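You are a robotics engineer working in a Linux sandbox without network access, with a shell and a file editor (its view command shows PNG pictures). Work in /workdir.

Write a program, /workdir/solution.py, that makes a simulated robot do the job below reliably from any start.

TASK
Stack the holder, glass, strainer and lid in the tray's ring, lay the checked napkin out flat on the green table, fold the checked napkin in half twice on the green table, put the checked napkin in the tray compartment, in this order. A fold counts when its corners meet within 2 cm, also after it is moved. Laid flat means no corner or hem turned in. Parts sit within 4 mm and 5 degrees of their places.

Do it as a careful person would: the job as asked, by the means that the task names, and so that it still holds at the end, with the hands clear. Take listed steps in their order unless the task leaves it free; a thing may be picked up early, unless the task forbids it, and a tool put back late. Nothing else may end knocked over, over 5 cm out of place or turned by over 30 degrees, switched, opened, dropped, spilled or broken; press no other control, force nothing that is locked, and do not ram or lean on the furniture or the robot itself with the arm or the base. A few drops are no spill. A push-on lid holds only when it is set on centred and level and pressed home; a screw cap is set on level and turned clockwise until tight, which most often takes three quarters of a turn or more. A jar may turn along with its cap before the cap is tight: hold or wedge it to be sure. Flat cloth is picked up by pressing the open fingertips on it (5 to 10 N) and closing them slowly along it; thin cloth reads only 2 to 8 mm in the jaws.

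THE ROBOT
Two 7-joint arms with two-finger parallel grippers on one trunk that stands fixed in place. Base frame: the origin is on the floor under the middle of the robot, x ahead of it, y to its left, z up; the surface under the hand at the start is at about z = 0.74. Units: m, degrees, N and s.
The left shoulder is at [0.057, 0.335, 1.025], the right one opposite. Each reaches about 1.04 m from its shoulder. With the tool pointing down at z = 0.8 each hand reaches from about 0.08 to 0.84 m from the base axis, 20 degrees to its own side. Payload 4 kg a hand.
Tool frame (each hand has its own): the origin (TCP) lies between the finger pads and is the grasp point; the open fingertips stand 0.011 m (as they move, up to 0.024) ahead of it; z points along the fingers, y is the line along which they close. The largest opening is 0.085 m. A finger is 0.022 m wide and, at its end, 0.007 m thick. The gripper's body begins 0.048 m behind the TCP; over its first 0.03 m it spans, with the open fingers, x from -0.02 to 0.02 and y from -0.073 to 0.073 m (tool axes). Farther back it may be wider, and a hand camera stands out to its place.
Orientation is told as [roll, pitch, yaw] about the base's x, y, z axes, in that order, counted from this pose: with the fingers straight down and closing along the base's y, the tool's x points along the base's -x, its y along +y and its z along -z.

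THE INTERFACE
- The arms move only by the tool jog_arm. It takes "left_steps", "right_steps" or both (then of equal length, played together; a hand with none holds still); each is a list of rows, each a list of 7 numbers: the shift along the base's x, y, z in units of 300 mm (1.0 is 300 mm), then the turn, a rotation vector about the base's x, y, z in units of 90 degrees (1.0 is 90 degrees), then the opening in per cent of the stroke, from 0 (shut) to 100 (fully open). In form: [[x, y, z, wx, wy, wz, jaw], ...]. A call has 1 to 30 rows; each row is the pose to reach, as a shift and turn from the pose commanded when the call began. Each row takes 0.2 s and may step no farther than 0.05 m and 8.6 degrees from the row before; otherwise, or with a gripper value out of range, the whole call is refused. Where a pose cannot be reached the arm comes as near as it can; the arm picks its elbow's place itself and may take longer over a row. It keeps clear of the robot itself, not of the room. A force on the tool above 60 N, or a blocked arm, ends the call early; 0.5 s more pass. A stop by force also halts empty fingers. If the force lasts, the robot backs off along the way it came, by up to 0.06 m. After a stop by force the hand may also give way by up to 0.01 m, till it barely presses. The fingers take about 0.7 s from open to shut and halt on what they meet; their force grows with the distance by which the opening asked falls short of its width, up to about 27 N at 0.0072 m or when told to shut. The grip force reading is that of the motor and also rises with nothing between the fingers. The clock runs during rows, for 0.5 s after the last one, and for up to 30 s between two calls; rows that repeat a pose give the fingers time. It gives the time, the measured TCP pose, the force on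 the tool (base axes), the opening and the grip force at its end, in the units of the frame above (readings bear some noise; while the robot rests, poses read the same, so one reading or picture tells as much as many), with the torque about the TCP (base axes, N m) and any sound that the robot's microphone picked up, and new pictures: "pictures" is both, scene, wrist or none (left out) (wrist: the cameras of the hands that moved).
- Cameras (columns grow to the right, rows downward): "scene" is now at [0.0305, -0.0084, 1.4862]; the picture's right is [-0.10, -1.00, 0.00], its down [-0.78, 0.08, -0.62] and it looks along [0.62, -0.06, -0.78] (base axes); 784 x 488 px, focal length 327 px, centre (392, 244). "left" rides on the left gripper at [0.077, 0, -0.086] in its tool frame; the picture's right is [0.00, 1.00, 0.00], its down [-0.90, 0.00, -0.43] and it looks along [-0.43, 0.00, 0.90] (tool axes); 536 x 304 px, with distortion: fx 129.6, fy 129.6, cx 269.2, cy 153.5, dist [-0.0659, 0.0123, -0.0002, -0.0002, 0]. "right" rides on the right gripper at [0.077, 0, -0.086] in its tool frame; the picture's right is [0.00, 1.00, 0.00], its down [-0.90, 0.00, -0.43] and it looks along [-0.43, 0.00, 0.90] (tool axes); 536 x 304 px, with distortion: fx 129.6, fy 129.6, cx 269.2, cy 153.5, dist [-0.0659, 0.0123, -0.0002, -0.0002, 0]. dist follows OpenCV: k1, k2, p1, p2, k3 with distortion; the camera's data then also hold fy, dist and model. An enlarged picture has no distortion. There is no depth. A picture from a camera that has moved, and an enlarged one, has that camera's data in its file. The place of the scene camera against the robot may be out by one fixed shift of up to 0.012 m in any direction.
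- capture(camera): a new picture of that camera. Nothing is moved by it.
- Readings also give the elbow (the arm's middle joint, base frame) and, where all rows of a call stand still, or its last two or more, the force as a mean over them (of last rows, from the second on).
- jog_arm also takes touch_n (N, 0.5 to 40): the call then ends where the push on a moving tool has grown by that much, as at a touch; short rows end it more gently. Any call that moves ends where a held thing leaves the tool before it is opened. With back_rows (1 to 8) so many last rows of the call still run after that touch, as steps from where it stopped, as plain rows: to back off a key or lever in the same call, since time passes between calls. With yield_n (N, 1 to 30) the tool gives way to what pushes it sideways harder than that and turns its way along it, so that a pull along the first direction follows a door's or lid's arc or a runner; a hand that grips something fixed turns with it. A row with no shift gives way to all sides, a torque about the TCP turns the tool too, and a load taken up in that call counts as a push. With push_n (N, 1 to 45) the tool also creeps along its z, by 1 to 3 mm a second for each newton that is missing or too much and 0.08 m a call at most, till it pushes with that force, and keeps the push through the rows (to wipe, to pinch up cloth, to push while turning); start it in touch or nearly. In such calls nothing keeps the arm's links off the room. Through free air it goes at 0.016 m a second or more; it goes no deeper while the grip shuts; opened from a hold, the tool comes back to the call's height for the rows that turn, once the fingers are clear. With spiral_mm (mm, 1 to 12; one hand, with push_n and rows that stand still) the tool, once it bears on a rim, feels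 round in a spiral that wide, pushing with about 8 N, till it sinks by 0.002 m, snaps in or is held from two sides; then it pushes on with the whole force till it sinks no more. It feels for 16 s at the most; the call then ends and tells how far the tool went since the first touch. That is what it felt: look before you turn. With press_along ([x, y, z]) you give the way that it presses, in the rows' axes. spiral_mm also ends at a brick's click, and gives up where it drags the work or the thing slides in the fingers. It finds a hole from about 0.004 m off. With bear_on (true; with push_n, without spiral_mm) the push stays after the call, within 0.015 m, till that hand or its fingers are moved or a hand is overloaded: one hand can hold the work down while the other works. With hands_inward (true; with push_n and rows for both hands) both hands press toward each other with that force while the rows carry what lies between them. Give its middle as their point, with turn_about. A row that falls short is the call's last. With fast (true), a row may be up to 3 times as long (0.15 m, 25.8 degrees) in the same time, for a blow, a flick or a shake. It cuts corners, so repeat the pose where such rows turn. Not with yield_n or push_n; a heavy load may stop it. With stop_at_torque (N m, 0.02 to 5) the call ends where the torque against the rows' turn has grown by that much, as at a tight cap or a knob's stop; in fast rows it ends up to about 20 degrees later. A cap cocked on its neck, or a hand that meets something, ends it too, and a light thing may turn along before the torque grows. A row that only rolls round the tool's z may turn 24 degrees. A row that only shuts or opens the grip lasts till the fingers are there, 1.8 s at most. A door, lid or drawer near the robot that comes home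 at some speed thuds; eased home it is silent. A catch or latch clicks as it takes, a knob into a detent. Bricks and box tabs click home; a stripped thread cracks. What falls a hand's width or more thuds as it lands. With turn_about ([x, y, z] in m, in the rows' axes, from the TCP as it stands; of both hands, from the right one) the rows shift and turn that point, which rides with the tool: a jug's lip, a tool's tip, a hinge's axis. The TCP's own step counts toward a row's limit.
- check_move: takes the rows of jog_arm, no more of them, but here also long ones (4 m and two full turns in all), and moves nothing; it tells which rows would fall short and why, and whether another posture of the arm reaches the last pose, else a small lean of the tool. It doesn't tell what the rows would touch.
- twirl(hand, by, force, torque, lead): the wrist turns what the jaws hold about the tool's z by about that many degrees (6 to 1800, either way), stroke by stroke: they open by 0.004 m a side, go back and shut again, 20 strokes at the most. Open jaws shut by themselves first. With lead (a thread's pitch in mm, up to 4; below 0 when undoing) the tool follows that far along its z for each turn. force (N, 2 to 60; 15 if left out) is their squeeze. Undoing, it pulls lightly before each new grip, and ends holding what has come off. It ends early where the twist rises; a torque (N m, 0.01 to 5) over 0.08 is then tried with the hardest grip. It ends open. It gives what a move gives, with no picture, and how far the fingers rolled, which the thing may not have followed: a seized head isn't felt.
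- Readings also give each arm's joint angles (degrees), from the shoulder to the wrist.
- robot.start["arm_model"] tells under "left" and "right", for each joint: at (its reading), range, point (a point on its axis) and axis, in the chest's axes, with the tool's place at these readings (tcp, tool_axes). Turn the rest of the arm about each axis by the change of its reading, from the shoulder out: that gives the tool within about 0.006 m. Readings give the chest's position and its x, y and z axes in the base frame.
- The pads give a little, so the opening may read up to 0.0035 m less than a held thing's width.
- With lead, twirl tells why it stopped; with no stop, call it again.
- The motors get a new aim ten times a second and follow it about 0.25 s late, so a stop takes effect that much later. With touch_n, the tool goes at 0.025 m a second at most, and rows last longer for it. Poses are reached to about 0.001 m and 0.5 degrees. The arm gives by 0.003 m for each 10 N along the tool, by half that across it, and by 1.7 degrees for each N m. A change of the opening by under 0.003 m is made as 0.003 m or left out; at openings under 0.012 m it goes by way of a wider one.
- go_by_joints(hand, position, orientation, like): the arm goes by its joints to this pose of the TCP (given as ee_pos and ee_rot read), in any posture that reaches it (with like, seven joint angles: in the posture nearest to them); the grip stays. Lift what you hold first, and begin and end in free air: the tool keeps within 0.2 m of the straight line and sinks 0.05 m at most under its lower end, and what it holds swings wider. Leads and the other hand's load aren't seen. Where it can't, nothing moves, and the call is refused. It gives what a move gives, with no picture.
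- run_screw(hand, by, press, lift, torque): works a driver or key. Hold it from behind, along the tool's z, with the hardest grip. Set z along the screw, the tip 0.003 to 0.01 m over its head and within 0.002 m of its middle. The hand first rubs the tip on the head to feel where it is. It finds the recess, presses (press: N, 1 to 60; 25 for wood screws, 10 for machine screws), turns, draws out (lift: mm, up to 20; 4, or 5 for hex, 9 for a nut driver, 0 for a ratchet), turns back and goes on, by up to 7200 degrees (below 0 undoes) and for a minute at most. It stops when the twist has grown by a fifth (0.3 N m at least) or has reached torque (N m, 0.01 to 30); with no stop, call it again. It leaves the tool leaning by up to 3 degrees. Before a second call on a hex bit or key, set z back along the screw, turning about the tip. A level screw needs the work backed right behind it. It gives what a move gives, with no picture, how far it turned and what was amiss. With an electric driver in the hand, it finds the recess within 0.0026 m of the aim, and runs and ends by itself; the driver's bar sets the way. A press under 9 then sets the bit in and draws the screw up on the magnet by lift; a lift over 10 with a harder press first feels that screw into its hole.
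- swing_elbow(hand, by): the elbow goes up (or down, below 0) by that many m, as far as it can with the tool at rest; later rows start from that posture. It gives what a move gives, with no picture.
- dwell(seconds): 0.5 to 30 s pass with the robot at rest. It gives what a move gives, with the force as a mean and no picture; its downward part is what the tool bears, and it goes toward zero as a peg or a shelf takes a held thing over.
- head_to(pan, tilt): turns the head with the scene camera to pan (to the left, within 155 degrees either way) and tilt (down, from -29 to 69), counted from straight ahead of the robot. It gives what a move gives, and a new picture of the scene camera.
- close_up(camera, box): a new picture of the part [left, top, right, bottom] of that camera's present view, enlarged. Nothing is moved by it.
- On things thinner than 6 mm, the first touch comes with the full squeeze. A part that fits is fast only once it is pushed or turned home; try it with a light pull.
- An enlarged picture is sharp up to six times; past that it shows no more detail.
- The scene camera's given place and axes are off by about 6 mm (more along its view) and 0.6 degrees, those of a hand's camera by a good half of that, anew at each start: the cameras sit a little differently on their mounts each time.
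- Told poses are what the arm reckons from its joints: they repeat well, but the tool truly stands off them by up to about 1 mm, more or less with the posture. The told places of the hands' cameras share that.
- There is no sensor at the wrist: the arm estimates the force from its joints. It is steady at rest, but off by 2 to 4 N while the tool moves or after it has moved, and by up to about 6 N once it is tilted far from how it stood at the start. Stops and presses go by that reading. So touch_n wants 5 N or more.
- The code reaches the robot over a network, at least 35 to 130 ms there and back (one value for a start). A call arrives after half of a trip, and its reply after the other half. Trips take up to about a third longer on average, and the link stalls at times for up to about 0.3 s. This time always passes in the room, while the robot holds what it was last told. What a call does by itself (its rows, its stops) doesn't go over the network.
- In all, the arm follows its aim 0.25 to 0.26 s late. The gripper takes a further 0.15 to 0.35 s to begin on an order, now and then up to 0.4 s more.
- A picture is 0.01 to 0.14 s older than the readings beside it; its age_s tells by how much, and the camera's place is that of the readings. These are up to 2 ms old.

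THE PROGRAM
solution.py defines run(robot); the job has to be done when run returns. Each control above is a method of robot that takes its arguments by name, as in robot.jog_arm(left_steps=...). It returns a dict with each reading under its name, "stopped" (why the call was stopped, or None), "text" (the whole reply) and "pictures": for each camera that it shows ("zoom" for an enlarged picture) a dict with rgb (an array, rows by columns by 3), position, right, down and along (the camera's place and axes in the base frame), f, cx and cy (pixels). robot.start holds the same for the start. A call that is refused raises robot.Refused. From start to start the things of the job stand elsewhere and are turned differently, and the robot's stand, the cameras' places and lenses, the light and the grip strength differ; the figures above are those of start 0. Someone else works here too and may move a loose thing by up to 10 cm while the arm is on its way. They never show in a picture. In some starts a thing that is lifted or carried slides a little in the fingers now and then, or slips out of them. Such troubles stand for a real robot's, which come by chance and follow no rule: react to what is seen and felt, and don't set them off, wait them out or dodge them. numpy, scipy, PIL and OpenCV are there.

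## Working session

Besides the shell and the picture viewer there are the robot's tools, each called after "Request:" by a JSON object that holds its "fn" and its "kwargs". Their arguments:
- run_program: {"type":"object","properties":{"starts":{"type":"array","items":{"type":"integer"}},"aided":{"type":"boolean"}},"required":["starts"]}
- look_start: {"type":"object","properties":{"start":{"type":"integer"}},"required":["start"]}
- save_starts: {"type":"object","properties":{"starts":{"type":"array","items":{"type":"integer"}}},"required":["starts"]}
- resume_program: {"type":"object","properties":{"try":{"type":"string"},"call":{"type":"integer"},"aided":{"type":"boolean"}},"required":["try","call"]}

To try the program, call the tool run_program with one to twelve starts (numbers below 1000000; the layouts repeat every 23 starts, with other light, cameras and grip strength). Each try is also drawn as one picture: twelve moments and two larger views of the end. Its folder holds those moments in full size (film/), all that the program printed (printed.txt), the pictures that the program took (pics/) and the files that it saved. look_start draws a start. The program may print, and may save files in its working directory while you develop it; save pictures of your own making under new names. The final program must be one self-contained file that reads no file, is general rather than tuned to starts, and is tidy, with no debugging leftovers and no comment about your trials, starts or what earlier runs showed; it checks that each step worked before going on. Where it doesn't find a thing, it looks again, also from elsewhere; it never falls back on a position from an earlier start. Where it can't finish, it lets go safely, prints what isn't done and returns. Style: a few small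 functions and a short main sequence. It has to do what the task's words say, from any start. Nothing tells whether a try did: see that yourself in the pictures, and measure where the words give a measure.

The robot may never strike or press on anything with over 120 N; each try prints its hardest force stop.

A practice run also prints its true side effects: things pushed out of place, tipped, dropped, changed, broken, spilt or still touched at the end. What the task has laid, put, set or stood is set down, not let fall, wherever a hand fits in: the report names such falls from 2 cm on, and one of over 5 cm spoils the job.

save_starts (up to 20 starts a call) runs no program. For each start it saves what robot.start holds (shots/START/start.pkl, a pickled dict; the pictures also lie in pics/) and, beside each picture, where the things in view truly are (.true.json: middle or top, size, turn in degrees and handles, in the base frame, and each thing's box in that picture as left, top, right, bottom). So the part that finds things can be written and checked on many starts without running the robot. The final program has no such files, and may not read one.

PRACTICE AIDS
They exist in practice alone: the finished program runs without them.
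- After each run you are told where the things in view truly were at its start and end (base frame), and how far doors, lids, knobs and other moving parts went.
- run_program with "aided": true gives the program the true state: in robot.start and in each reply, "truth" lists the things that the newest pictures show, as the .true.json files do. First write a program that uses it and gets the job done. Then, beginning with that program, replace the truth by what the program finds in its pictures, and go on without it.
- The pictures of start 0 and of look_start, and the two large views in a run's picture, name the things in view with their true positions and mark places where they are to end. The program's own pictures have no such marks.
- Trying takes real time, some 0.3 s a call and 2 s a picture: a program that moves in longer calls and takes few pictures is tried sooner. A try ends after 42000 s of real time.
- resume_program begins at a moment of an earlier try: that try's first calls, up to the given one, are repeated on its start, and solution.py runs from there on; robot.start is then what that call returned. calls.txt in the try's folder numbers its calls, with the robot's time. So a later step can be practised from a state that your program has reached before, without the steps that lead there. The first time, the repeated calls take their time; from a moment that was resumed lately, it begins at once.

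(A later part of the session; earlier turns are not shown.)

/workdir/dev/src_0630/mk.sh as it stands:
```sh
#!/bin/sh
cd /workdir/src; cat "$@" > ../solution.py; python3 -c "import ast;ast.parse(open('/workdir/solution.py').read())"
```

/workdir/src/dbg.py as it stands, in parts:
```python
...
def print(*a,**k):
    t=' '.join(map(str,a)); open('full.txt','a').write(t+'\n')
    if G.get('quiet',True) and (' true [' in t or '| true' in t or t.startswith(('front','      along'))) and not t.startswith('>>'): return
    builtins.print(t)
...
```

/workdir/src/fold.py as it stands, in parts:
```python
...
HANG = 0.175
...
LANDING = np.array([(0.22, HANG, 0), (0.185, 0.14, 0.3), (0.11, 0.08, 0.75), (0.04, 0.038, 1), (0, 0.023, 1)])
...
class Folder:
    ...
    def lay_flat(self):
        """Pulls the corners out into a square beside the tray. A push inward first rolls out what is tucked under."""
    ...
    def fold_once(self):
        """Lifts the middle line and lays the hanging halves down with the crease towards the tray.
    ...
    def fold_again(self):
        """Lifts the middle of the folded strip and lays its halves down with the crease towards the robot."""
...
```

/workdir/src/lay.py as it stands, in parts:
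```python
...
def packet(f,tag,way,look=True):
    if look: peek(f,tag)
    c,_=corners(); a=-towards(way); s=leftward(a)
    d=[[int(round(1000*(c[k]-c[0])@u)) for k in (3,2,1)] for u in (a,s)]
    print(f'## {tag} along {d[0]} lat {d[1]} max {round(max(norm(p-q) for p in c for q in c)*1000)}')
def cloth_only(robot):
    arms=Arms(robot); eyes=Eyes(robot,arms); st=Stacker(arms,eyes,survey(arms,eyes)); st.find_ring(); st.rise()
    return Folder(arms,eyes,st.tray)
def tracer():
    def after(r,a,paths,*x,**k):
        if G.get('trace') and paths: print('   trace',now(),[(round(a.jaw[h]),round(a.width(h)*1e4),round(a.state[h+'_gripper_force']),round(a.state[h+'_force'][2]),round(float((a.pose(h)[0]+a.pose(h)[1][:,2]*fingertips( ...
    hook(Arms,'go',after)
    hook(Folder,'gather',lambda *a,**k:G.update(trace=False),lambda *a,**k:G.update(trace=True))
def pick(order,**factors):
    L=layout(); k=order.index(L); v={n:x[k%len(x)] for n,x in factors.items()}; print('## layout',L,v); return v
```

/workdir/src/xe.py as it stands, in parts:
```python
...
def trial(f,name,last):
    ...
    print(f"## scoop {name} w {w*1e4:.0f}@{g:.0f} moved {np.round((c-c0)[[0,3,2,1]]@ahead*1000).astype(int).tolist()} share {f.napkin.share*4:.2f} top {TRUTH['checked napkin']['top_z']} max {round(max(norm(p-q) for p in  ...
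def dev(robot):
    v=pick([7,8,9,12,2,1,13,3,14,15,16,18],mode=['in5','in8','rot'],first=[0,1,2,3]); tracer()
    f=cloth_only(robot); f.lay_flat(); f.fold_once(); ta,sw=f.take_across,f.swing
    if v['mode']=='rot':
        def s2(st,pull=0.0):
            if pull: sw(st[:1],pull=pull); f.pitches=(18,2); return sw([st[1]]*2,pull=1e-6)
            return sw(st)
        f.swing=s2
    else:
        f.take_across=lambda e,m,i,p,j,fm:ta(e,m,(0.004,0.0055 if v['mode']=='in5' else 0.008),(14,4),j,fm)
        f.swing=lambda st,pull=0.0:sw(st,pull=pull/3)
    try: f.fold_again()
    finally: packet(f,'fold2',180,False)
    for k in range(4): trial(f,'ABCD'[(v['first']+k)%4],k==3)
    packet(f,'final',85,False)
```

Request:
{"fn": "run_program", "kwargs": {"starts": [237,238,239,242,232,231,243,233,244,245,246,248], "aided": true}}

```text
start 237: the program ran to its end; ended at 245 s after 149 calls; force stops 0; side effects: none; picture: runs/089_start237/film.png
truly, at the start (base frame, m): glass holder middle [0.737, 0.384, 0.781], turned 103.0 degrees; tea glass middle [0.612, 0.44, 0.795], turned 26.0 degrees; tea strainer middle [0.5, 0.398, 0.783], turned -90.0 degrees; strainer lid middle [0.416, 0.385, 0.766], turned 75.0 degrees; checked napkin middle [0.581, -0.125, 0.751], its own corners [[0.513, 0.02, 0.741], [0.383, -0.137, 0.741], [0.66, -0.237, 0.741], [0.778, -0.106, 0.741]], 57% lying open; green table top [0.715, 0.11, 0.74], turned -90.0 degrees; tray compartment top [0.528, 0.195, 0.746], turned -90.0 degrees; narrow board middle [0.58, 0.4, 0.746], turned -90.0 degrees; tea tray middle [0.58, 0.195, 0.75], turned -90.0 degrees
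truly, at the end (base frame, m): glass holder middle [0.737, 0.384, 0.781], turned 103.0 degrees; tea glass middle [0.612, 0.44, 0.795], turned 26.0 degrees; tea strainer middle [0.5, 0.398, 0.783], turned -90.0 degrees; strainer lid middle [0.416, 0.385, 0.766], turned 75.0 degrees; checked napkin middle [0.507, 0.204, 0.749], its own corners [[0.42, 0.139, 0.747], [0.427, 0.147, 0.751], [0.427, 0.136, 0.749], [0.421, 0.134, 0.747]], 27% lying open; green table top [0.715, 0.11, 0.74], turned -90.0 degrees; tray compartment top [0.528, 0.195, 0.746], turned -90.0 degrees; narrow board middle [0.58, 0.4, 0.746], turned -90.0 degrees; tea tray middle [0.58, 0.195, 0.75], turned -90.0 degrees

start 238: the program ran to its end; ended at 259 s after 149 calls; force stops 0; side effects: none; picture: runs/089_start238/film.png
truly, at the start (base frame, m): glass holder middle [0.71, 0.41, 0.781], turned -175.0 degrees; tea glass middle [0.607, 0.386, 0.795], turned -93.0 degrees; tea strainer middle [0.524, 0.389, 0.783], turned -93.0 degrees; strainer lid middle [0.405, 0.379, 0.764], turned -83.0 degrees; checked napkin middle [0.64, -0.091, 0.752], its own corners [[0.557, 0.015, 0.741], [0.445, -0.126, 0.741], [0.732, -0.193, 0.741], [0.834, -0.049, 0.741]], 56% lying open; green table top [0.715, 0.11, 0.74], turned -90.0 degrees; tray compartment top [0.528, 0.195, 0.746], turned -90.0 degrees; tea tray middle [0.58, 0.195, 0.75], turned -90.0 degrees
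truly, at the end (base frame, m): glass holder middle [0.71, 0.41, 0.781], turned -175.0 degrees; tea glass middle [0.607, 0.386, 0.795], turned -93.0 degrees; tea strainer middle [0.524, 0.389, 0.783], turned -93.0 degrees; strainer lid middle [0.405, 0.379, 0.764], turned -83.0 degrees; checked napkin middle [0.511, 0.192, 0.749], its own corners [[0.428, 0.117, 0.747], [0.435, 0.15, 0.75], [0.44, 0.113, 0.749], [0.427, 0.114, 0.748]], 27% lying open; green table top [0.715, 0.11, 0.74], turned -90.0 degrees; tray compartment top [0.528, 0.195, 0.746], turned -90.0 degrees; narrow board middle [0.579, 0.387, 0.746], turned -93.0 degrees; tea tray middle [0.58, 0.195, 0.75], turned -90.0 degrees

start 239: the program ran to its end; ended at 240 s after 151 calls; force stops 0; side effects: none; picture: runs/089_start239/film.png
truly, at the start (base frame, m): glass holder middle [0.715, 0.295, 0.781], turned 126.0 degrees; tea glass middle [0.617, 0.291, 0.795], turned -89.0 degrees; tea strainer middle [0.509, 0.339, 0.783], turned -1.0 degrees; strainer lid middle [0.416, 0.312, 0.764], turned -89.0 degrees; checked napkin middle [0.666, -0.23, 0.751], its own corners [[0.591, -0.117, 0.74], [0.469, -0.248, 0.741], [0.751, -0.339, 0.741], [0.862, -0.201, 0.741]], 56% lying open; green table top [0.715, 0.01, 0.74], turned -90.0 degrees; tray compartment top [0.528, 0.095, 0.746], turned -90.0 degrees; narrow board middle [0.589, 0.291, 0.746], turned -89.0 degrees; tea tray middle [0.58, 0.095, 0.75], turned -90.0 degrees
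truly, at the end (base frame, m): glass holder middle [0.715, 0.295, 0.781], turned 126.0 degrees; tea glass middle [0.617, 0.291, 0.795], turned -89.0 degrees; tea strainer middle [0.509, 0.339, 0.783], turned -1.0 degrees; strainer lid middle [0.416, 0.312, 0.764], turned -89.0 degrees; checked napkin middle [0.509, 0.101, 0.749], its own corners [[0.42, 0.041, 0.749], [0.43, 0.032, 0.754], [0.434, 0.033, 0.75], [0.425, 0.031, 0.748]], 27% lying open; green table top [0.715, 0.01, 0.74], turned -90.0 degrees; tray compartment top [0.528, 0.095, 0.746], turned -90.0 degrees; narrow board middle [0.589, 0.291, 0.746], turned -89.0 degrees; tea tray middle [0.58, 0.095, 0.75], turned -90.0 degrees

start 242: the program ran to its end; ended at 242 s after 148 calls; force stops 0; side effects: none; picture: runs/089_start242/film.png
truly, at the start (base frame, m): glass holder middle [0.774, 0.299, 0.781], turned 52.0 degrees; tea glass middle [0.666, 0.276, 0.795], turned 157.0 degrees; tea strainer middle [0.568, 0.302, 0.783], turned -88.0 degrees; strainer lid middle [0.478, 0.36, 0.763], turned 128.0 degrees; checked napkin middle [0.677, -0.258, 0.752], its own corners [[0.564, -0.18, 0.74], [0.504, -0.352, 0.741], [0.796, -0.327, 0.741], [0.849, -0.158, 0.741]], 57% lying open; green table top [0.765, 0.01, 0.74], turned -90.0 degrees; tray compartment top [0.578, 0.095, 0.746], turned -90.0 degrees; narrow board middle [0.623, 0.304, 0.746], turned -88.0 degrees; tea tray middle [0.63, 0.095, 0.75], turned -90.0 degrees
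truly, at the end (base frame, m): glass holder middle [0.774, 0.299, 0.781], turned 52.0 degrees; tea glass middle [0.666, 0.276, 0.795], turned 157.0 degrees; tea strainer middle [0.568, 0.302, 0.783], turned -88.0 degrees; strainer lid middle [0.478, 0.36, 0.763], turned 128.0 degrees; checked napkin middle [0.554, 0.102, 0.749], its own corners [[0.468, 0.046, 0.763], [0.475, 0.036, 0.757], [0.476, 0.036, 0.755], [0.466, 0.044, 0.767]], 28% lying open; green table top [0.765, 0.01, 0.74], turned -90.0 degrees; tray compartment top [0.578, 0.095, 0.746], turned -90.0 degrees; narrow board middle [0.623, 0.304, 0.746], turned -88.0 degrees; tea tray middle [0.63, 0.095, 0.75], turned -90.0 degrees

start 232: the program ran to its end; ended at 230 s after 147 calls; force stops 0; side effects: none; picture: runs/089_start232/film.png
truly, at the start (base frame, m): glass holder middle [0.749, 0.306, 0.781], turned 66.0 degrees; tea glass middle [0.658, 0.25, 0.795], turned -90.0 degrees; tea strainer middle [0.575, 0.25, 0.783], turned -90.0 degrees; strainer lid middle [0.496, 0.31, 0.763], turned -103.0 degrees; checked napkin middle [0.634, -0.294, 0.752], its own corners [[0.567, -0.177, 0.741], [0.437, -0.3, 0.741], [0.71, -0.409, 0.741], [0.832, -0.28, 0.741]], 56% lying open; green table top [0.765, -0.04, 0.74], turned -90.0 degrees; tray compartment top [0.578, 0.045, 0.746], turned -90.0 degrees; tea tray middle [0.63, 0.045, 0.75], turned -90.0 degrees
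truly, at the end (base frame, m): glass holder middle [0.749, 0.306, 0.781], turned 66.0 degrees; tea glass middle [0.658, 0.25, 0.795], turned -90.0 degrees; tea strainer middle [0.575, 0.25, 0.783], turned -90.0 degrees; strainer lid middle [0.496, 0.31, 0.763], turned -103.0 degrees; checked napkin middle [0.558, 0.053, 0.749], its own corners [[0.474, -0.012, 0.747], [0.48, -0.019, 0.751], [0.481, -0.016, 0.749], [0.473, -0.019, 0.748]], 27% lying open; green table top [0.765, -0.04, 0.74], turned -90.0 degrees; tray compartment top [0.578, 0.045, 0.746], turned -90.0 degrees; narrow board middle [0.63, 0.25, 0.746], turned -90.0 degrees; tea tray middle [0.63, 0.045, 0.75], turned -90.0 degrees

start 231: the program ran to its end; ended at 246 s after 152 calls; force stops 0; side effects: none; picture: runs/089_start231/film.png
truly, at the start (base frame, m): glass holder middle [0.712, 0.372, 0.774], turned 6.0 degrees; tea glass middle [0.578, 0.415, 0.795], turned -13.0 degrees; tea strainer middle [0.47, 0.384, 0.783], turned -90.0 degrees; strainer lid middle [0.389, 0.403, 0.766], turned 74.0 degrees; checked napkin middle [0.562, -0.107, 0.751], its own corners [[0.485, 0.031, 0.741], [0.366, -0.135, 0.741], [0.649, -0.214, 0.741], [0.757, -0.072, 0.741]], 57% lying open; green table top [0.665, 0.11, 0.74], turned -90.0 degrees; tray compartment top [0.478, 0.195, 0.746], turned -90.0 degrees; narrow board middle [0.525, 0.384, 0.746], turned -90.0 degrees; tea tray middle [0.53, 0.195, 0.75], turned -90.0 degrees
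truly, at the end (base frame, m): glass holder middle [0.712, 0.372, 0.774], turned 6.0 degrees; tea glass middle [0.578, 0.415, 0.795], turned -13.0 degrees; tea strainer middle [0.471, 0.385, 0.783], turned -90.0 degrees; strainer lid middle [0.389, 0.403, 0.766], turned 74.0 degrees; checked napkin middle [0.456, 0.206, 0.75], its own corners [[0.37, 0.13, 0.747], [0.37, 0.19, 0.748], [0.384, 0.13, 0.75], [0.37, 0.13, 0.748]], 26% lying open; green table top [0.665, 0.11, 0.74], turned -90.0 degrees; tray compartment top [0.478, 0.195, 0.746], turned -90.0 degrees; narrow board middle [0.525, 0.384, 0.746], turned -90.0 degrees; tea tray middle [0.53, 0.195, 0.75], turned -90.0 degrees

start 243: the program ran to its end; ended at 248 s after 149 calls; force stops 0; side effects: none; picture: runs/089_start243/film.png
truly, at the start (base frame, m): glass holder middle [0.77, 0.455, 0.781], turned 69.0 degrees; tea glass middle [0.665, 0.453, 0.795], turned -23.0 degrees; tea strainer middle [0.564, 0.425, 0.783], turned 158.0 degrees; strainer lid middle [0.464, 0.401, 0.766], turned 140.0 degrees; checked napkin middle [0.675, -0.157, 0.751], its own corners [[0.626, -0.03, 0.74], [0.479, -0.138, 0.741], [0.734, -0.281, 0.741], [0.873, -0.17, 0.741]], 57% lying open; green table top [0.765, 0.11, 0.74], turned -90.0 degrees; tray compartment top [0.578, 0.195, 0.746], turned -90.0 degrees; narrow board middle [0.628, 0.409, 0.746], turned -86.0 degrees
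truly, at the end (base frame, m): glass holder middle [0.77, 0.455, 0.781], turned 69.0 degrees; tea glass middle [0.665, 0.453, 0.795], turned -23.0 degrees; tea strainer middle [0.564, 0.425, 0.783], turned 158.0 degrees; strainer lid middle [0.464, 0.401, 0.766], turned 140.0 degrees; checked napkin middle [0.558, 0.204, 0.749], its own corners [[0.47, 0.141, 0.752], [0.48, 0.133, 0.753], [0.482, 0.135, 0.75], [0.47, 0.138, 0.753]], 27% lying open; green table top [0.765, 0.11, 0.74], turned -90.0 degrees; tray compartment top [0.578, 0.195, 0.746], turned -90.0 degrees; narrow board middle [0.628, 0.409, 0.746], turned -86.0 degrees; tea tray middle [0.63, 0.195, 0.75], turned -90.0 degrees

start 233: the program ran to its end; ended at 230 s after 145 calls; force stops 0; side effects: none; picture: runs/089_start233/film.png
truly, at the start (base frame, m): glass holder middle [0.725, 0.345, 0.781], turned -28.0 degrees; tea glass middle [0.616, 0.324, 0.795], turned -86.0 degrees; tea strainer middle [0.533, 0.319, 0.783], turned -86.0 degrees; strainer lid middle [0.447, 0.345, 0.766], turned 120.0 degrees; checked napkin middle [0.639, -0.208, 0.752], its own corners [[0.576, -0.089, 0.74], [0.441, -0.213, 0.741], [0.714, -0.323, 0.741], [0.837, -0.195, 0.741]], 56% lying open; green table top [0.715, 0.01, 0.74], turned -90.0 degrees; tray compartment top [0.528, 0.095, 0.746], turned -90.0 degrees; tea tray middle [0.58, 0.095, 0.75], turned -90.0 degrees; narrow board middle [0.588, 0.322, 0.746], turned -86.0 degrees
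truly, at the end (base frame, m): glass holder middle [0.725, 0.345, 0.781], turned -28.0 degrees; tea glass middle [0.616, 0.324, 0.795], turned -86.0 degrees; tea strainer middle [0.533, 0.319, 0.783], turned -86.0 degrees; strainer lid middle [0.447, 0.345, 0.766], turned 120.0 degrees; checked napkin middle [0.511, 0.106, 0.75], its own corners [[0.435, 0.029, 0.747], [0.437, 0.051, 0.751], [0.433, 0.031, 0.75], [0.433, 0.028, 0.748]], 25% lying open; green table top [0.715, 0.01, 0.74], turned -90.0 degrees; tray compartment top [0.527, 0.096, 0.746], turned -90.0 degrees; narrow board middle [0.588, 0.322, 0.746], turned -86.0 degrees; tea tray middle [0.58, 0.096, 0.75], turned -90.0 degrees

start 244: the program ran to its end; ended at 237 s after 149 calls; force stops 0; side effects: none; picture: runs/089_start244/film.png
truly, at the start (base frame, m): glass holder middle [0.764, 0.26, 0.781], turned -87.0 degrees; tea glass middle [0.672, 0.261, 0.795], turned -87.0 degrees; tea strainer middle [0.589, 0.257, 0.783], turned -87.0 degrees; strainer lid middle [0.481, 0.268, 0.766], turned 101.0 degrees; checked napkin middle [0.684, -0.291, 0.752], its own corners [[0.587, -0.195, 0.741], [0.495, -0.349, 0.741], [0.787, -0.382, 0.741], [0.871, -0.226, 0.741]], 57% lying open; green table top [0.765, -0.04, 0.74], turned -90.0 degrees; tray compartment top [0.578, 0.045, 0.746], turned -90.0 degrees; narrow board middle [0.644, 0.259, 0.746], turned -87.0 degrees; tea tray middle [0.63, 0.045, 0.75], turned -90.0 degrees
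truly, at the end (base frame, m): glass holder middle [0.764, 0.26, 0.781], turned -87.0 degrees; tea glass middle [0.672, 0.261, 0.795], turned -87.0 degrees; tea strainer middle [0.589, 0.257, 0.783], turned -87.0 degrees; strainer lid middle [0.481, 0.268, 0.766], turned 101.0 degrees; checked napkin middle [0.558, 0.05, 0.749], its own corners [[0.47, -0.013, 0.749], [0.482, -0.02, 0.751], [0.484, -0.021, 0.75], [0.47, -0.019, 0.75]], 27% lying open; green table top [0.765, -0.04, 0.74], turned -90.0 degrees; tray compartment top [0.578, 0.045, 0.746], turned -90.0 degrees; narrow board middle [0.644, 0.259, 0.746], turned -87.0 degrees; tea tray middle [0.63, 0.045, 0.75], turned -90.0 degrees

start 245: the program ran to its end; ended at 261 s after 150 calls; force stops 0; side effects: none; picture: runs/089_start245/film.png
truly, at the start (base frame, m): glass holder middle [0.69, 0.277, 0.781], turned -94.0 degrees; tea glass middle [0.608, 0.27, 0.795], turned 1.0 degrees; tea strainer middle [0.516, 0.293, 0.783], turned -94.0 degrees; strainer lid middle [0.441, 0.298, 0.766], turned -94.0 degrees; checked napkin middle [0.603, -0.328, 0.752], its own corners [[0.53, -0.214, 0.74], [0.406, -0.346, 0.741], [0.685, -0.437, 0.741], [0.799, -0.302, 0.741]], 57% lying open; green table top [0.715, -0.04, 0.74], turned -90.0 degrees; tray compartment top [0.528, 0.045, 0.746], turned -90.0 degrees; narrow board middle [0.571, 0.29, 0.746], turned -94.0 degrees; tea tray middle [0.58, 0.045, 0.75], turned -90.0 degrees
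truly, at the end (base frame, m): glass holder middle [0.69, 0.277, 0.781], turned -94.0 degrees; tea glass middle [0.608, 0.27, 0.795], turned 1.0 degrees; tea strainer middle [0.516, 0.293, 0.783], turned -94.0 degrees; strainer lid middle [0.441, 0.298, 0.766], turned -94.0 degrees; checked napkin middle [0.501, 0.058, 0.75], its own corners [[0.42, -0.015, 0.76], [0.432, 0.013, 0.754], [0.425, -0.012, 0.76], [0.417, -0.01, 0.763]], 26% lying open; green table top [0.715, -0.04, 0.74], turned -90.0 degrees; tray compartment top [0.528, 0.045, 0.746], turned -90.0 degrees; narrow board middle [0.571, 0.29, 0.746], turned -94.0 degrees; tea tray middle [0.58, 0.045, 0.75], turned -90.0 degrees

start 246: the program ran to its end; ended at 234 s after 149 calls; force stops 0; side effects: none; picture: runs/089_start246/film.png
truly, at the start (base frame, m): glass holder middle [0.771, 0.412, 0.78], turned 177.0 degrees; tea glass middle [0.633, 0.53, 0.769], turned -175.0 degrees; tea strainer middle [0.545, 0.398, 0.783], turned -89.0 degrees; strainer lid middle [0.461, 0.374, 0.766], turned 121.0 degrees; checked napkin middle [0.626, -0.146, 0.752], its own corners [[0.54, -0.042, 0.741], [0.433, -0.187, 0.741], [0.721, -0.245, 0.741], [0.818, -0.098, 0.741]], 56% lying open; green table top [0.715, 0.11, 0.74], turned -90.0 degrees; tray compartment top [0.528, 0.195, 0.746], turned -90.0 degrees; narrow board middle [0.6, 0.399, 0.746], turned -89.0 degrees; tea tray middle [0.58, 0.195, 0.75], turned -90.0 degrees
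truly, at the end (base frame, m): glass holder middle [0.771, 0.412, 0.78], turned 177.0 degrees; tea glass middle [0.633, 0.53, 0.769], turned -175.0 degrees; tea strainer middle [0.545, 0.398, 0.783], turned -89.0 degrees; strainer lid middle [0.461, 0.374, 0.766], turned 121.0 degrees; checked napkin middle [0.509, 0.205, 0.749], its own corners [[0.421, 0.142, 0.747], [0.429, 0.154, 0.752], [0.429, 0.136, 0.751], [0.421, 0.134, 0.747]], 27% lying open; green table top [0.715, 0.11, 0.74], turned -90.0 degrees; tray compartment top [0.528, 0.195, 0.746], turned -90.0 degrees; narrow board middle [0.6, 0.399, 0.746], turned -89.0 degrees; tea tray middle [0.58, 0.195, 0.75], turned -90.0 degrees

start 248: the program ran to its end; ended at 242 s after 150 calls; force stops 0; side effects: none; picture: runs/089_start248/film.png
truly, at the start (base frame, m): glass holder middle [0.75, 0.275, 0.779], turned -130.0 degrees; tea glass middle [0.632, 0.266, 0.795], turned -11.0 degrees; tea strainer middle [0.518, 0.256, 0.783], turned -95.0 degrees; strainer lid middle [0.443, 0.262, 0.766], turned -95.0 degrees; checked napkin middle [0.634, -0.264, 0.751], its own corners [[0.577, -0.142, 0.741], [0.436, -0.257, 0.741], [0.7, -0.382, 0.741], [0.832, -0.264, 0.741]], 56% lying open; green table top [0.715, -0.04, 0.74], turned -90.0 degrees; tray compartment top [0.528, 0.045, 0.746], turned -90.0 degrees; narrow board middle [0.572, 0.251, 0.746], turned -95.0 degrees; tea tray middle [0.58, 0.045, 0.75], turned -90.0 degrees
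truly, at the end (base frame, m): glass holder middle [0.75, 0.275, 0.779], turned -130.0 degrees; tea glass middle [0.632, 0.266, 0.795], turned -11.0 degrees; tea strainer middle [0.518, 0.256, 0.783], turned -95.0 degrees; strainer lid middle [0.443, 0.262, 0.766], turned -95.0 degrees; checked napkin middle [0.513, 0.062, 0.749], its own corners [[0.428, -0.012, 0.748], [0.444, -0.011, 0.753], [0.443, -0.011, 0.751], [0.433, -0.014, 0.748]], 27% lying open; green table top [0.715, -0.04, 0.74], turned -90.0 degrees; tray compartment top [0.528, 0.045, 0.746], turned -90.0 degrees; narrow board middle [0.572, 0.251, 0.746], turned -95.0 degrees; tea tray middle [0.58, 0.045, 0.75], turned -90.0 degrees
```

```bash
cd /workdir/runs; for d in 089*; do echo "${d#089_start} $(grep -E '^## layout' $d/full.txt | cut -c11- | sed 's/first.*//') $(grep -E '^## fold2' $d/full.txt | cut -c10-) | $(grep -E 'grips' $d/full.txt | tail -1 | sed 's/ *grips//') $(grep '>> hang' $d/full.txt | tail -1| cut -c9- | sed 's/c1-c0.*//')"; done; for v in A B C D; do for d in 089*; do grep -E '^## scoop' $d/full.txt | cat -n | grep "scoop $v" | sed "s/^ *\([0-9]\).## scoop/${d#089_start} \1/; s/share//; s/top 0.7//"; done; done; grep -h TROUBLE 089*/full.txt
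```

```text
231 1 {'mode': 'rot', ' along [4, 4, 5] lat [0, 5, 4] max 8 |  [(0.0039, 3.3), (0.0031, 32.2)]  c3-c0 [1, -3, -3] c2-c1 [-1, 3, 0] 
232 2 {'mode': 'in8', ' along [12, 11, 14] lat [1, 4, 3] max 15 |  [(0.0022, 27.9), (0.0022, 3.0)]  c3-c0 [-2, -7, -4] c2-c1 [1, 4, -1] 
233 3 {'mode': 'in8', ' along [12, 17, 15] lat [-1, -7, 10] max 18 |  [(0.0016, 39.7), (0.0016, 40.0)]  c3-c0 [2, -4, -5] c2-c1 [2, -9, -5] 
237 7 {'mode': 'in5', ' along [8, 10, 10] lat [5, 5, 3] max 12 |  [(0.0024, 39.6), (0.0018, 39.6)]  c3-c0 [0, 0, -4] c2-c1 [3, 7, -4] 
238 8 {'mode': 'in8', ' along [8, 10, 11] lat [-1, 4, -2] max 12 |  [(0.0036, 7.4), (0.002, 7.7)]  c3-c0 [2, 0, -4] c2-c1 [2, 7, -2] 
239 9 {'mode': 'rot', ' along [14, 14, 15] lat [5, 9, 1] max 17 |  [(0.0028, 17.7), (0.0048, 8.8)]  c3-c0 [0, -1, -8] c2-c1 [-1, 7, 0] 
242 12 {'mode': 'in5', ' along [3, 15, 16] lat [-4, 9, 5] max 18 |  [(0.0023, 28.9), (0.0016, 29.4)]  c3-c0 [-4, -10, 1] c2-c1 [2, 6, -1] 
243 13 {'mode': 'in5', ' along [5, 17, 18] lat [1, 10, 6] max 20 |  [(0.0035, 3.7), (0.0018, 19.8)]  c3-c0 [0, -5, -1] c2-c1 [0, 4, -1] 
244 14 {'mode': 'rot', ' along [9, 11, 10] lat [0, 13, 6] max 17 |  [(0.0027, 19.0), (0.0031, 19.8)]  c3-c0 [1, -6, -5] c2-c1 [1, 6, -1] 
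245 15 {'mode': 'in5', ' along [8, 10, 12] lat [-4, -4, -1] max 12 |  [(0.0024, 3.1), (0.0015, 23.6)]  c3-c0 [-4, -18, -2] c2-c1 [0, -2, -3] 
246 16 {'mode': 'in8', ' along [11, 11, 14] lat [2, 2, 0] max 15 |  [(0.004, 2.4), (0.002, 19.9)]  c3-c0 [1, 0, -6] c2-c1 [-1, 5, -3] 
248 18 {'mode': 'rot', ' along [2, 1, 0] lat [2, 7, 5] max 8 |  [(0.0029, 23.4), (0.0036, 23.8)]  c3-c0 [1, -1, -1] c2-c1 [-2, 3, 0] 
231 4 A w 25@32 moved [172, 175, 159, 129]  1.06 73 max 62
232 1 A w 37@19 moved [22, 22, 24, 23]  1.00 56 max 16
233 2 A w 147@0 moved [-5, -5, -7, -5]  0.99 72 max 16
237 1 A w 88@0 moved [-4, -4, -1, 2]  1.00 59 max 9
238 4 A w 20@15 moved [138, 142, 128, 105]  1.09 72 max 37
239 3 A w 32@28 moved [27, 28, 28, 29]  1.02 62 max 16
242 2 A w 37@18 moved [23, 24, 26, 26]  1.03 56 max 20
243 3 A w 38@16 moved [23, 23, 25, 25]  1.03 56 max 17
244 1 A w 41@20 moved [18, 19, 22, 19]  1.02 56 max 18
245 4 A w 27@20 moved [121, 126, 116, 87]  1.01 71 max 31
246 3 A w 40@19 moved [28, 28, 29, 25]  1.00 63 max 17
248 2 A w 72@3 moved [23, 23, 26, 26]  1.01 55 max 12
231 1 B w 112@32 moved [17, 17, 19, 27]  1.04 63 max 14
232 2 B w 30@27 moved [19, 20, 21, 22]  1.01 55 max 14
233 3 B w 23@40 moved [36, 39, 43, 56]  0.96 71 max 17
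237 2 B w 28@40 moved [20, 21, 23, 22]  1.01 57 max 11
238 1 B w 120@20 moved [18, 19, 21, 30]  1.03 62 max 12
239 4 B w 28@42 moved [94, 103, 92, 96]  1.06 62 max 16
242 3 B w 39@9 moved [27, 26, 27, 28]  1.04 56 max 20
243 4 B w 46@6 moved [36, 41, 33, 38]  1.06 61 max 14
244 2 B w 48@3 moved [20, 21, 22, 21]  1.02 56 max 18
245 1 B w 117@23 moved [21, 21, 23, 39]  1.01 64 max 14
246 4 B w 115@20 moved [28, 42, 29, 12]  1.06 67 max 22
248 3 B w 32@24 moved [22, 22, 23, 22]  1.02 54 max 14
231 2 C w 25@31 moved [36, 38, 39, 49]  1.01 65 max 20
232 3 C w 33@27 moved [34, 35, 35, 35]  1.01 55 max 13
233 4 C w 28@24 moved [214, 221, 223, 205]  1.05 76 max 24
237 3 C w 56@5 moved [36, 37, 40, 44]  1.01 59 max 14
238 2 C w 84@2 moved [32, 34, 35, 46]  1.00 64 max 22
239 1 C w 32@26 moved [27, 29, 32, 32]  1.01 62 max 16
242 4 C w 85@3 moved [24, 30, 31, 32]  1.04 67 max 18
243 1 C w 77@2 moved [25, 25, 34, 32]  1.02 57 max 18
244 3 C w 75@4 moved [37, 36, 38, 42]  1.01 58 max 18
245 2 C w 27@11 moved [31, 33, 35, 34]  1.00 63 max 16
246 1 C w 88@4 moved [29, 28, 33, 34]  1.00 55 max 12
248 4 C w 36@17 moved [176, 173, 160, 159]  1.06 63 max 17
231 3 D w 28@32 moved [41, 40, 40, 60]  0.99 67 max 39
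232 4 D w 30@28 moved [23, 37, 25, 30]  1.04 6 max 10
233 1 D w 23@26 moved [50, 54, 56, 54]  0.97 76 max 16
237 4 D w 38@9 moved [93, 101, 90, 81]  1.06 67 max 15
238 3 D w 69@3 moved [40, 42, 42, 48]  0.99 67 max 27
239 2 D w 32@26 moved [27, 28, 29, 27]  1.02 61 max 17
242 1 D w 80@2 moved [25, 24, 31, 30]  1.03 57 max 21
243 2 D w 32@20 moved [21, 22, 24, 23]  1.03 57 max 18
244 4 D w 31@12 moved [51, 60, 48, 46]  1.06 64 max 16
245 3 D w 75@4 moved [45, 48, 49, 54]  0.97 64 max 22
246 2 D w 36@12 moved [23, 25, 25, 41]  1.00 64 max 20
248 1 D w 92@0 moved [-8, -8, -7, -8]  1.01 56 max 7
```

```bash
cd /workdir/src
grep -h "hang true" ../runs/089_start23[1-3]/full.txt | cut -c1-140
python3 - <<'EOF'
s=open('xe.py').read()
s=s[:s.index('def dev(')]+'''PROF={'P0':LANDING,
 'P1':np.array([(0.24,HANG,0),(0.225,0.128,0.2),(0.165,0.122,0.4),(0.09,0.078,0.75),(0.03,0.037,1),(0,0.023,1)]),
 'P2':np.array([(0.24,HANG,0),(0.225,0.14,0.1),(0.135,0.115,0.5),(0.06,0.062,0.9),(0,0.023,1)])}
def dev(robot):
    v=pick([7,8,9,12,2,1,13,3,14,15,16,18],prof=['P1','P2','P1'],mode=['in8','rot']); tracer()
    f=cloth_only(robot); f.lay_flat(); f.fold_once(); ta,sw=f.take_across,f.swing
    globals()['LANDING']=PROF[v['prof']]
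    if v['mode']=='rot':
        def s2(st,pull=0.0):
            if pull: sw(st[:1],pull=pull); f.pitches=(18,2); return sw([st[1]]*2,pull=1e-6)
            return sw(st)
    else:
        f.take_across=lambda e,m,i,p,j,fm:ta(e,m,(0.004,0.008),(14,4),j,fm)
        s2=lambda st,pull=0.0:sw(st,pull=pull/3)
    def s3(st,pull=0.0):
        if pull: return s2(st,pull)
        s2(st[:3]); packet(f,'mid',180); s2(st[3:]); packet(f,'down',180)
    f.swing=s3
    try: f.fold_again()
    finally: packet(f,'fold2',180,False)
    trial(f,'C',True)
    packet(f,'final',85,False)
'''
open('xe.py','w').write(s)
EOF
./mk.sh $(cat ALL) dbg.py lay.py xs.py xe.py; python3 -c "print([253+l for l in [7,8,9,12,2,1,13,3,14,15,16,18]])"
cat > rs.sh <<'EOF'
#!/bin/sh
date; cd /workdir/runs; for d in $1*; do echo "${d#*_start} $(grep -E '^## layout' $d/full.txt | cut -c11- | tr -d "'{}:,") f1 $(grep '>> fold_once' $d/full.txt | cut -c15- | sed 's/c1-c0.*//; s/c.-c. //g' | tr -d ,) hang $(grep '>> hang' $d/full.txt | tail -1| cut -c9- | sed 's/c2-c0.*//; s/c.-c. //g'| tr -d ,) $(grep -E '^## [^l]|TROUBLE|^Stopped' $d/full.txt | cut -c1-90 | sed 's/^## //; s/along //; s/lat //; s/moved[^]]*]//; s/share//' | tr -d , | tr '\n' '|')"; done
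EOF
```

```text
83.3 hang true [[0.531, 0.036, 0.771], [0.5, -0.275, 0.77], [0.501, -0.276, 0.771], [0.531, 0.034, 0.769]] sides [313.   2. 311.   3.] diag 
117.9 hang true [[0.488, -0.329, 0.774], [0.5, -0.326, 0.774], [0.499, -0.323, 0.774], [0.489, -0.332, 0.771]] sides [12.  3. 14.  4.] diag 
69.7 hang true [[0.623, -0.113, 0.768], [0.606, -0.424, 0.767], [0.605, -0.427, 0.767], [0.624, -0.112, 0.766]] sides [311.   3. 316.   2.] 
105.1 hang true [[0.58, -0.342, 0.775], [0.604, -0.344, 0.77], [0.605, -0.34, 0.769], [0.578, -0.349, 0.771]] sides [25.  4. 29.  8.] diag [
70.8 hang true [[0.576, -0.063, 0.77], [0.552, -0.373, 0.766], [0.551, -0.375, 0.769], [0.58, -0.065, 0.769]] sides [311.   4. 311.   5.] di
106.5 hang true [[0.54, -0.319, 0.775], [0.552, -0.322, 0.775], [0.554, -0.331, 0.77], [0.542, -0.323, 0.77]] sides [12. 10. 14.  7.] diag [
[260, 261, 262, 265, 255, 254, 266, 256, 267, 268, 269, 271]
```

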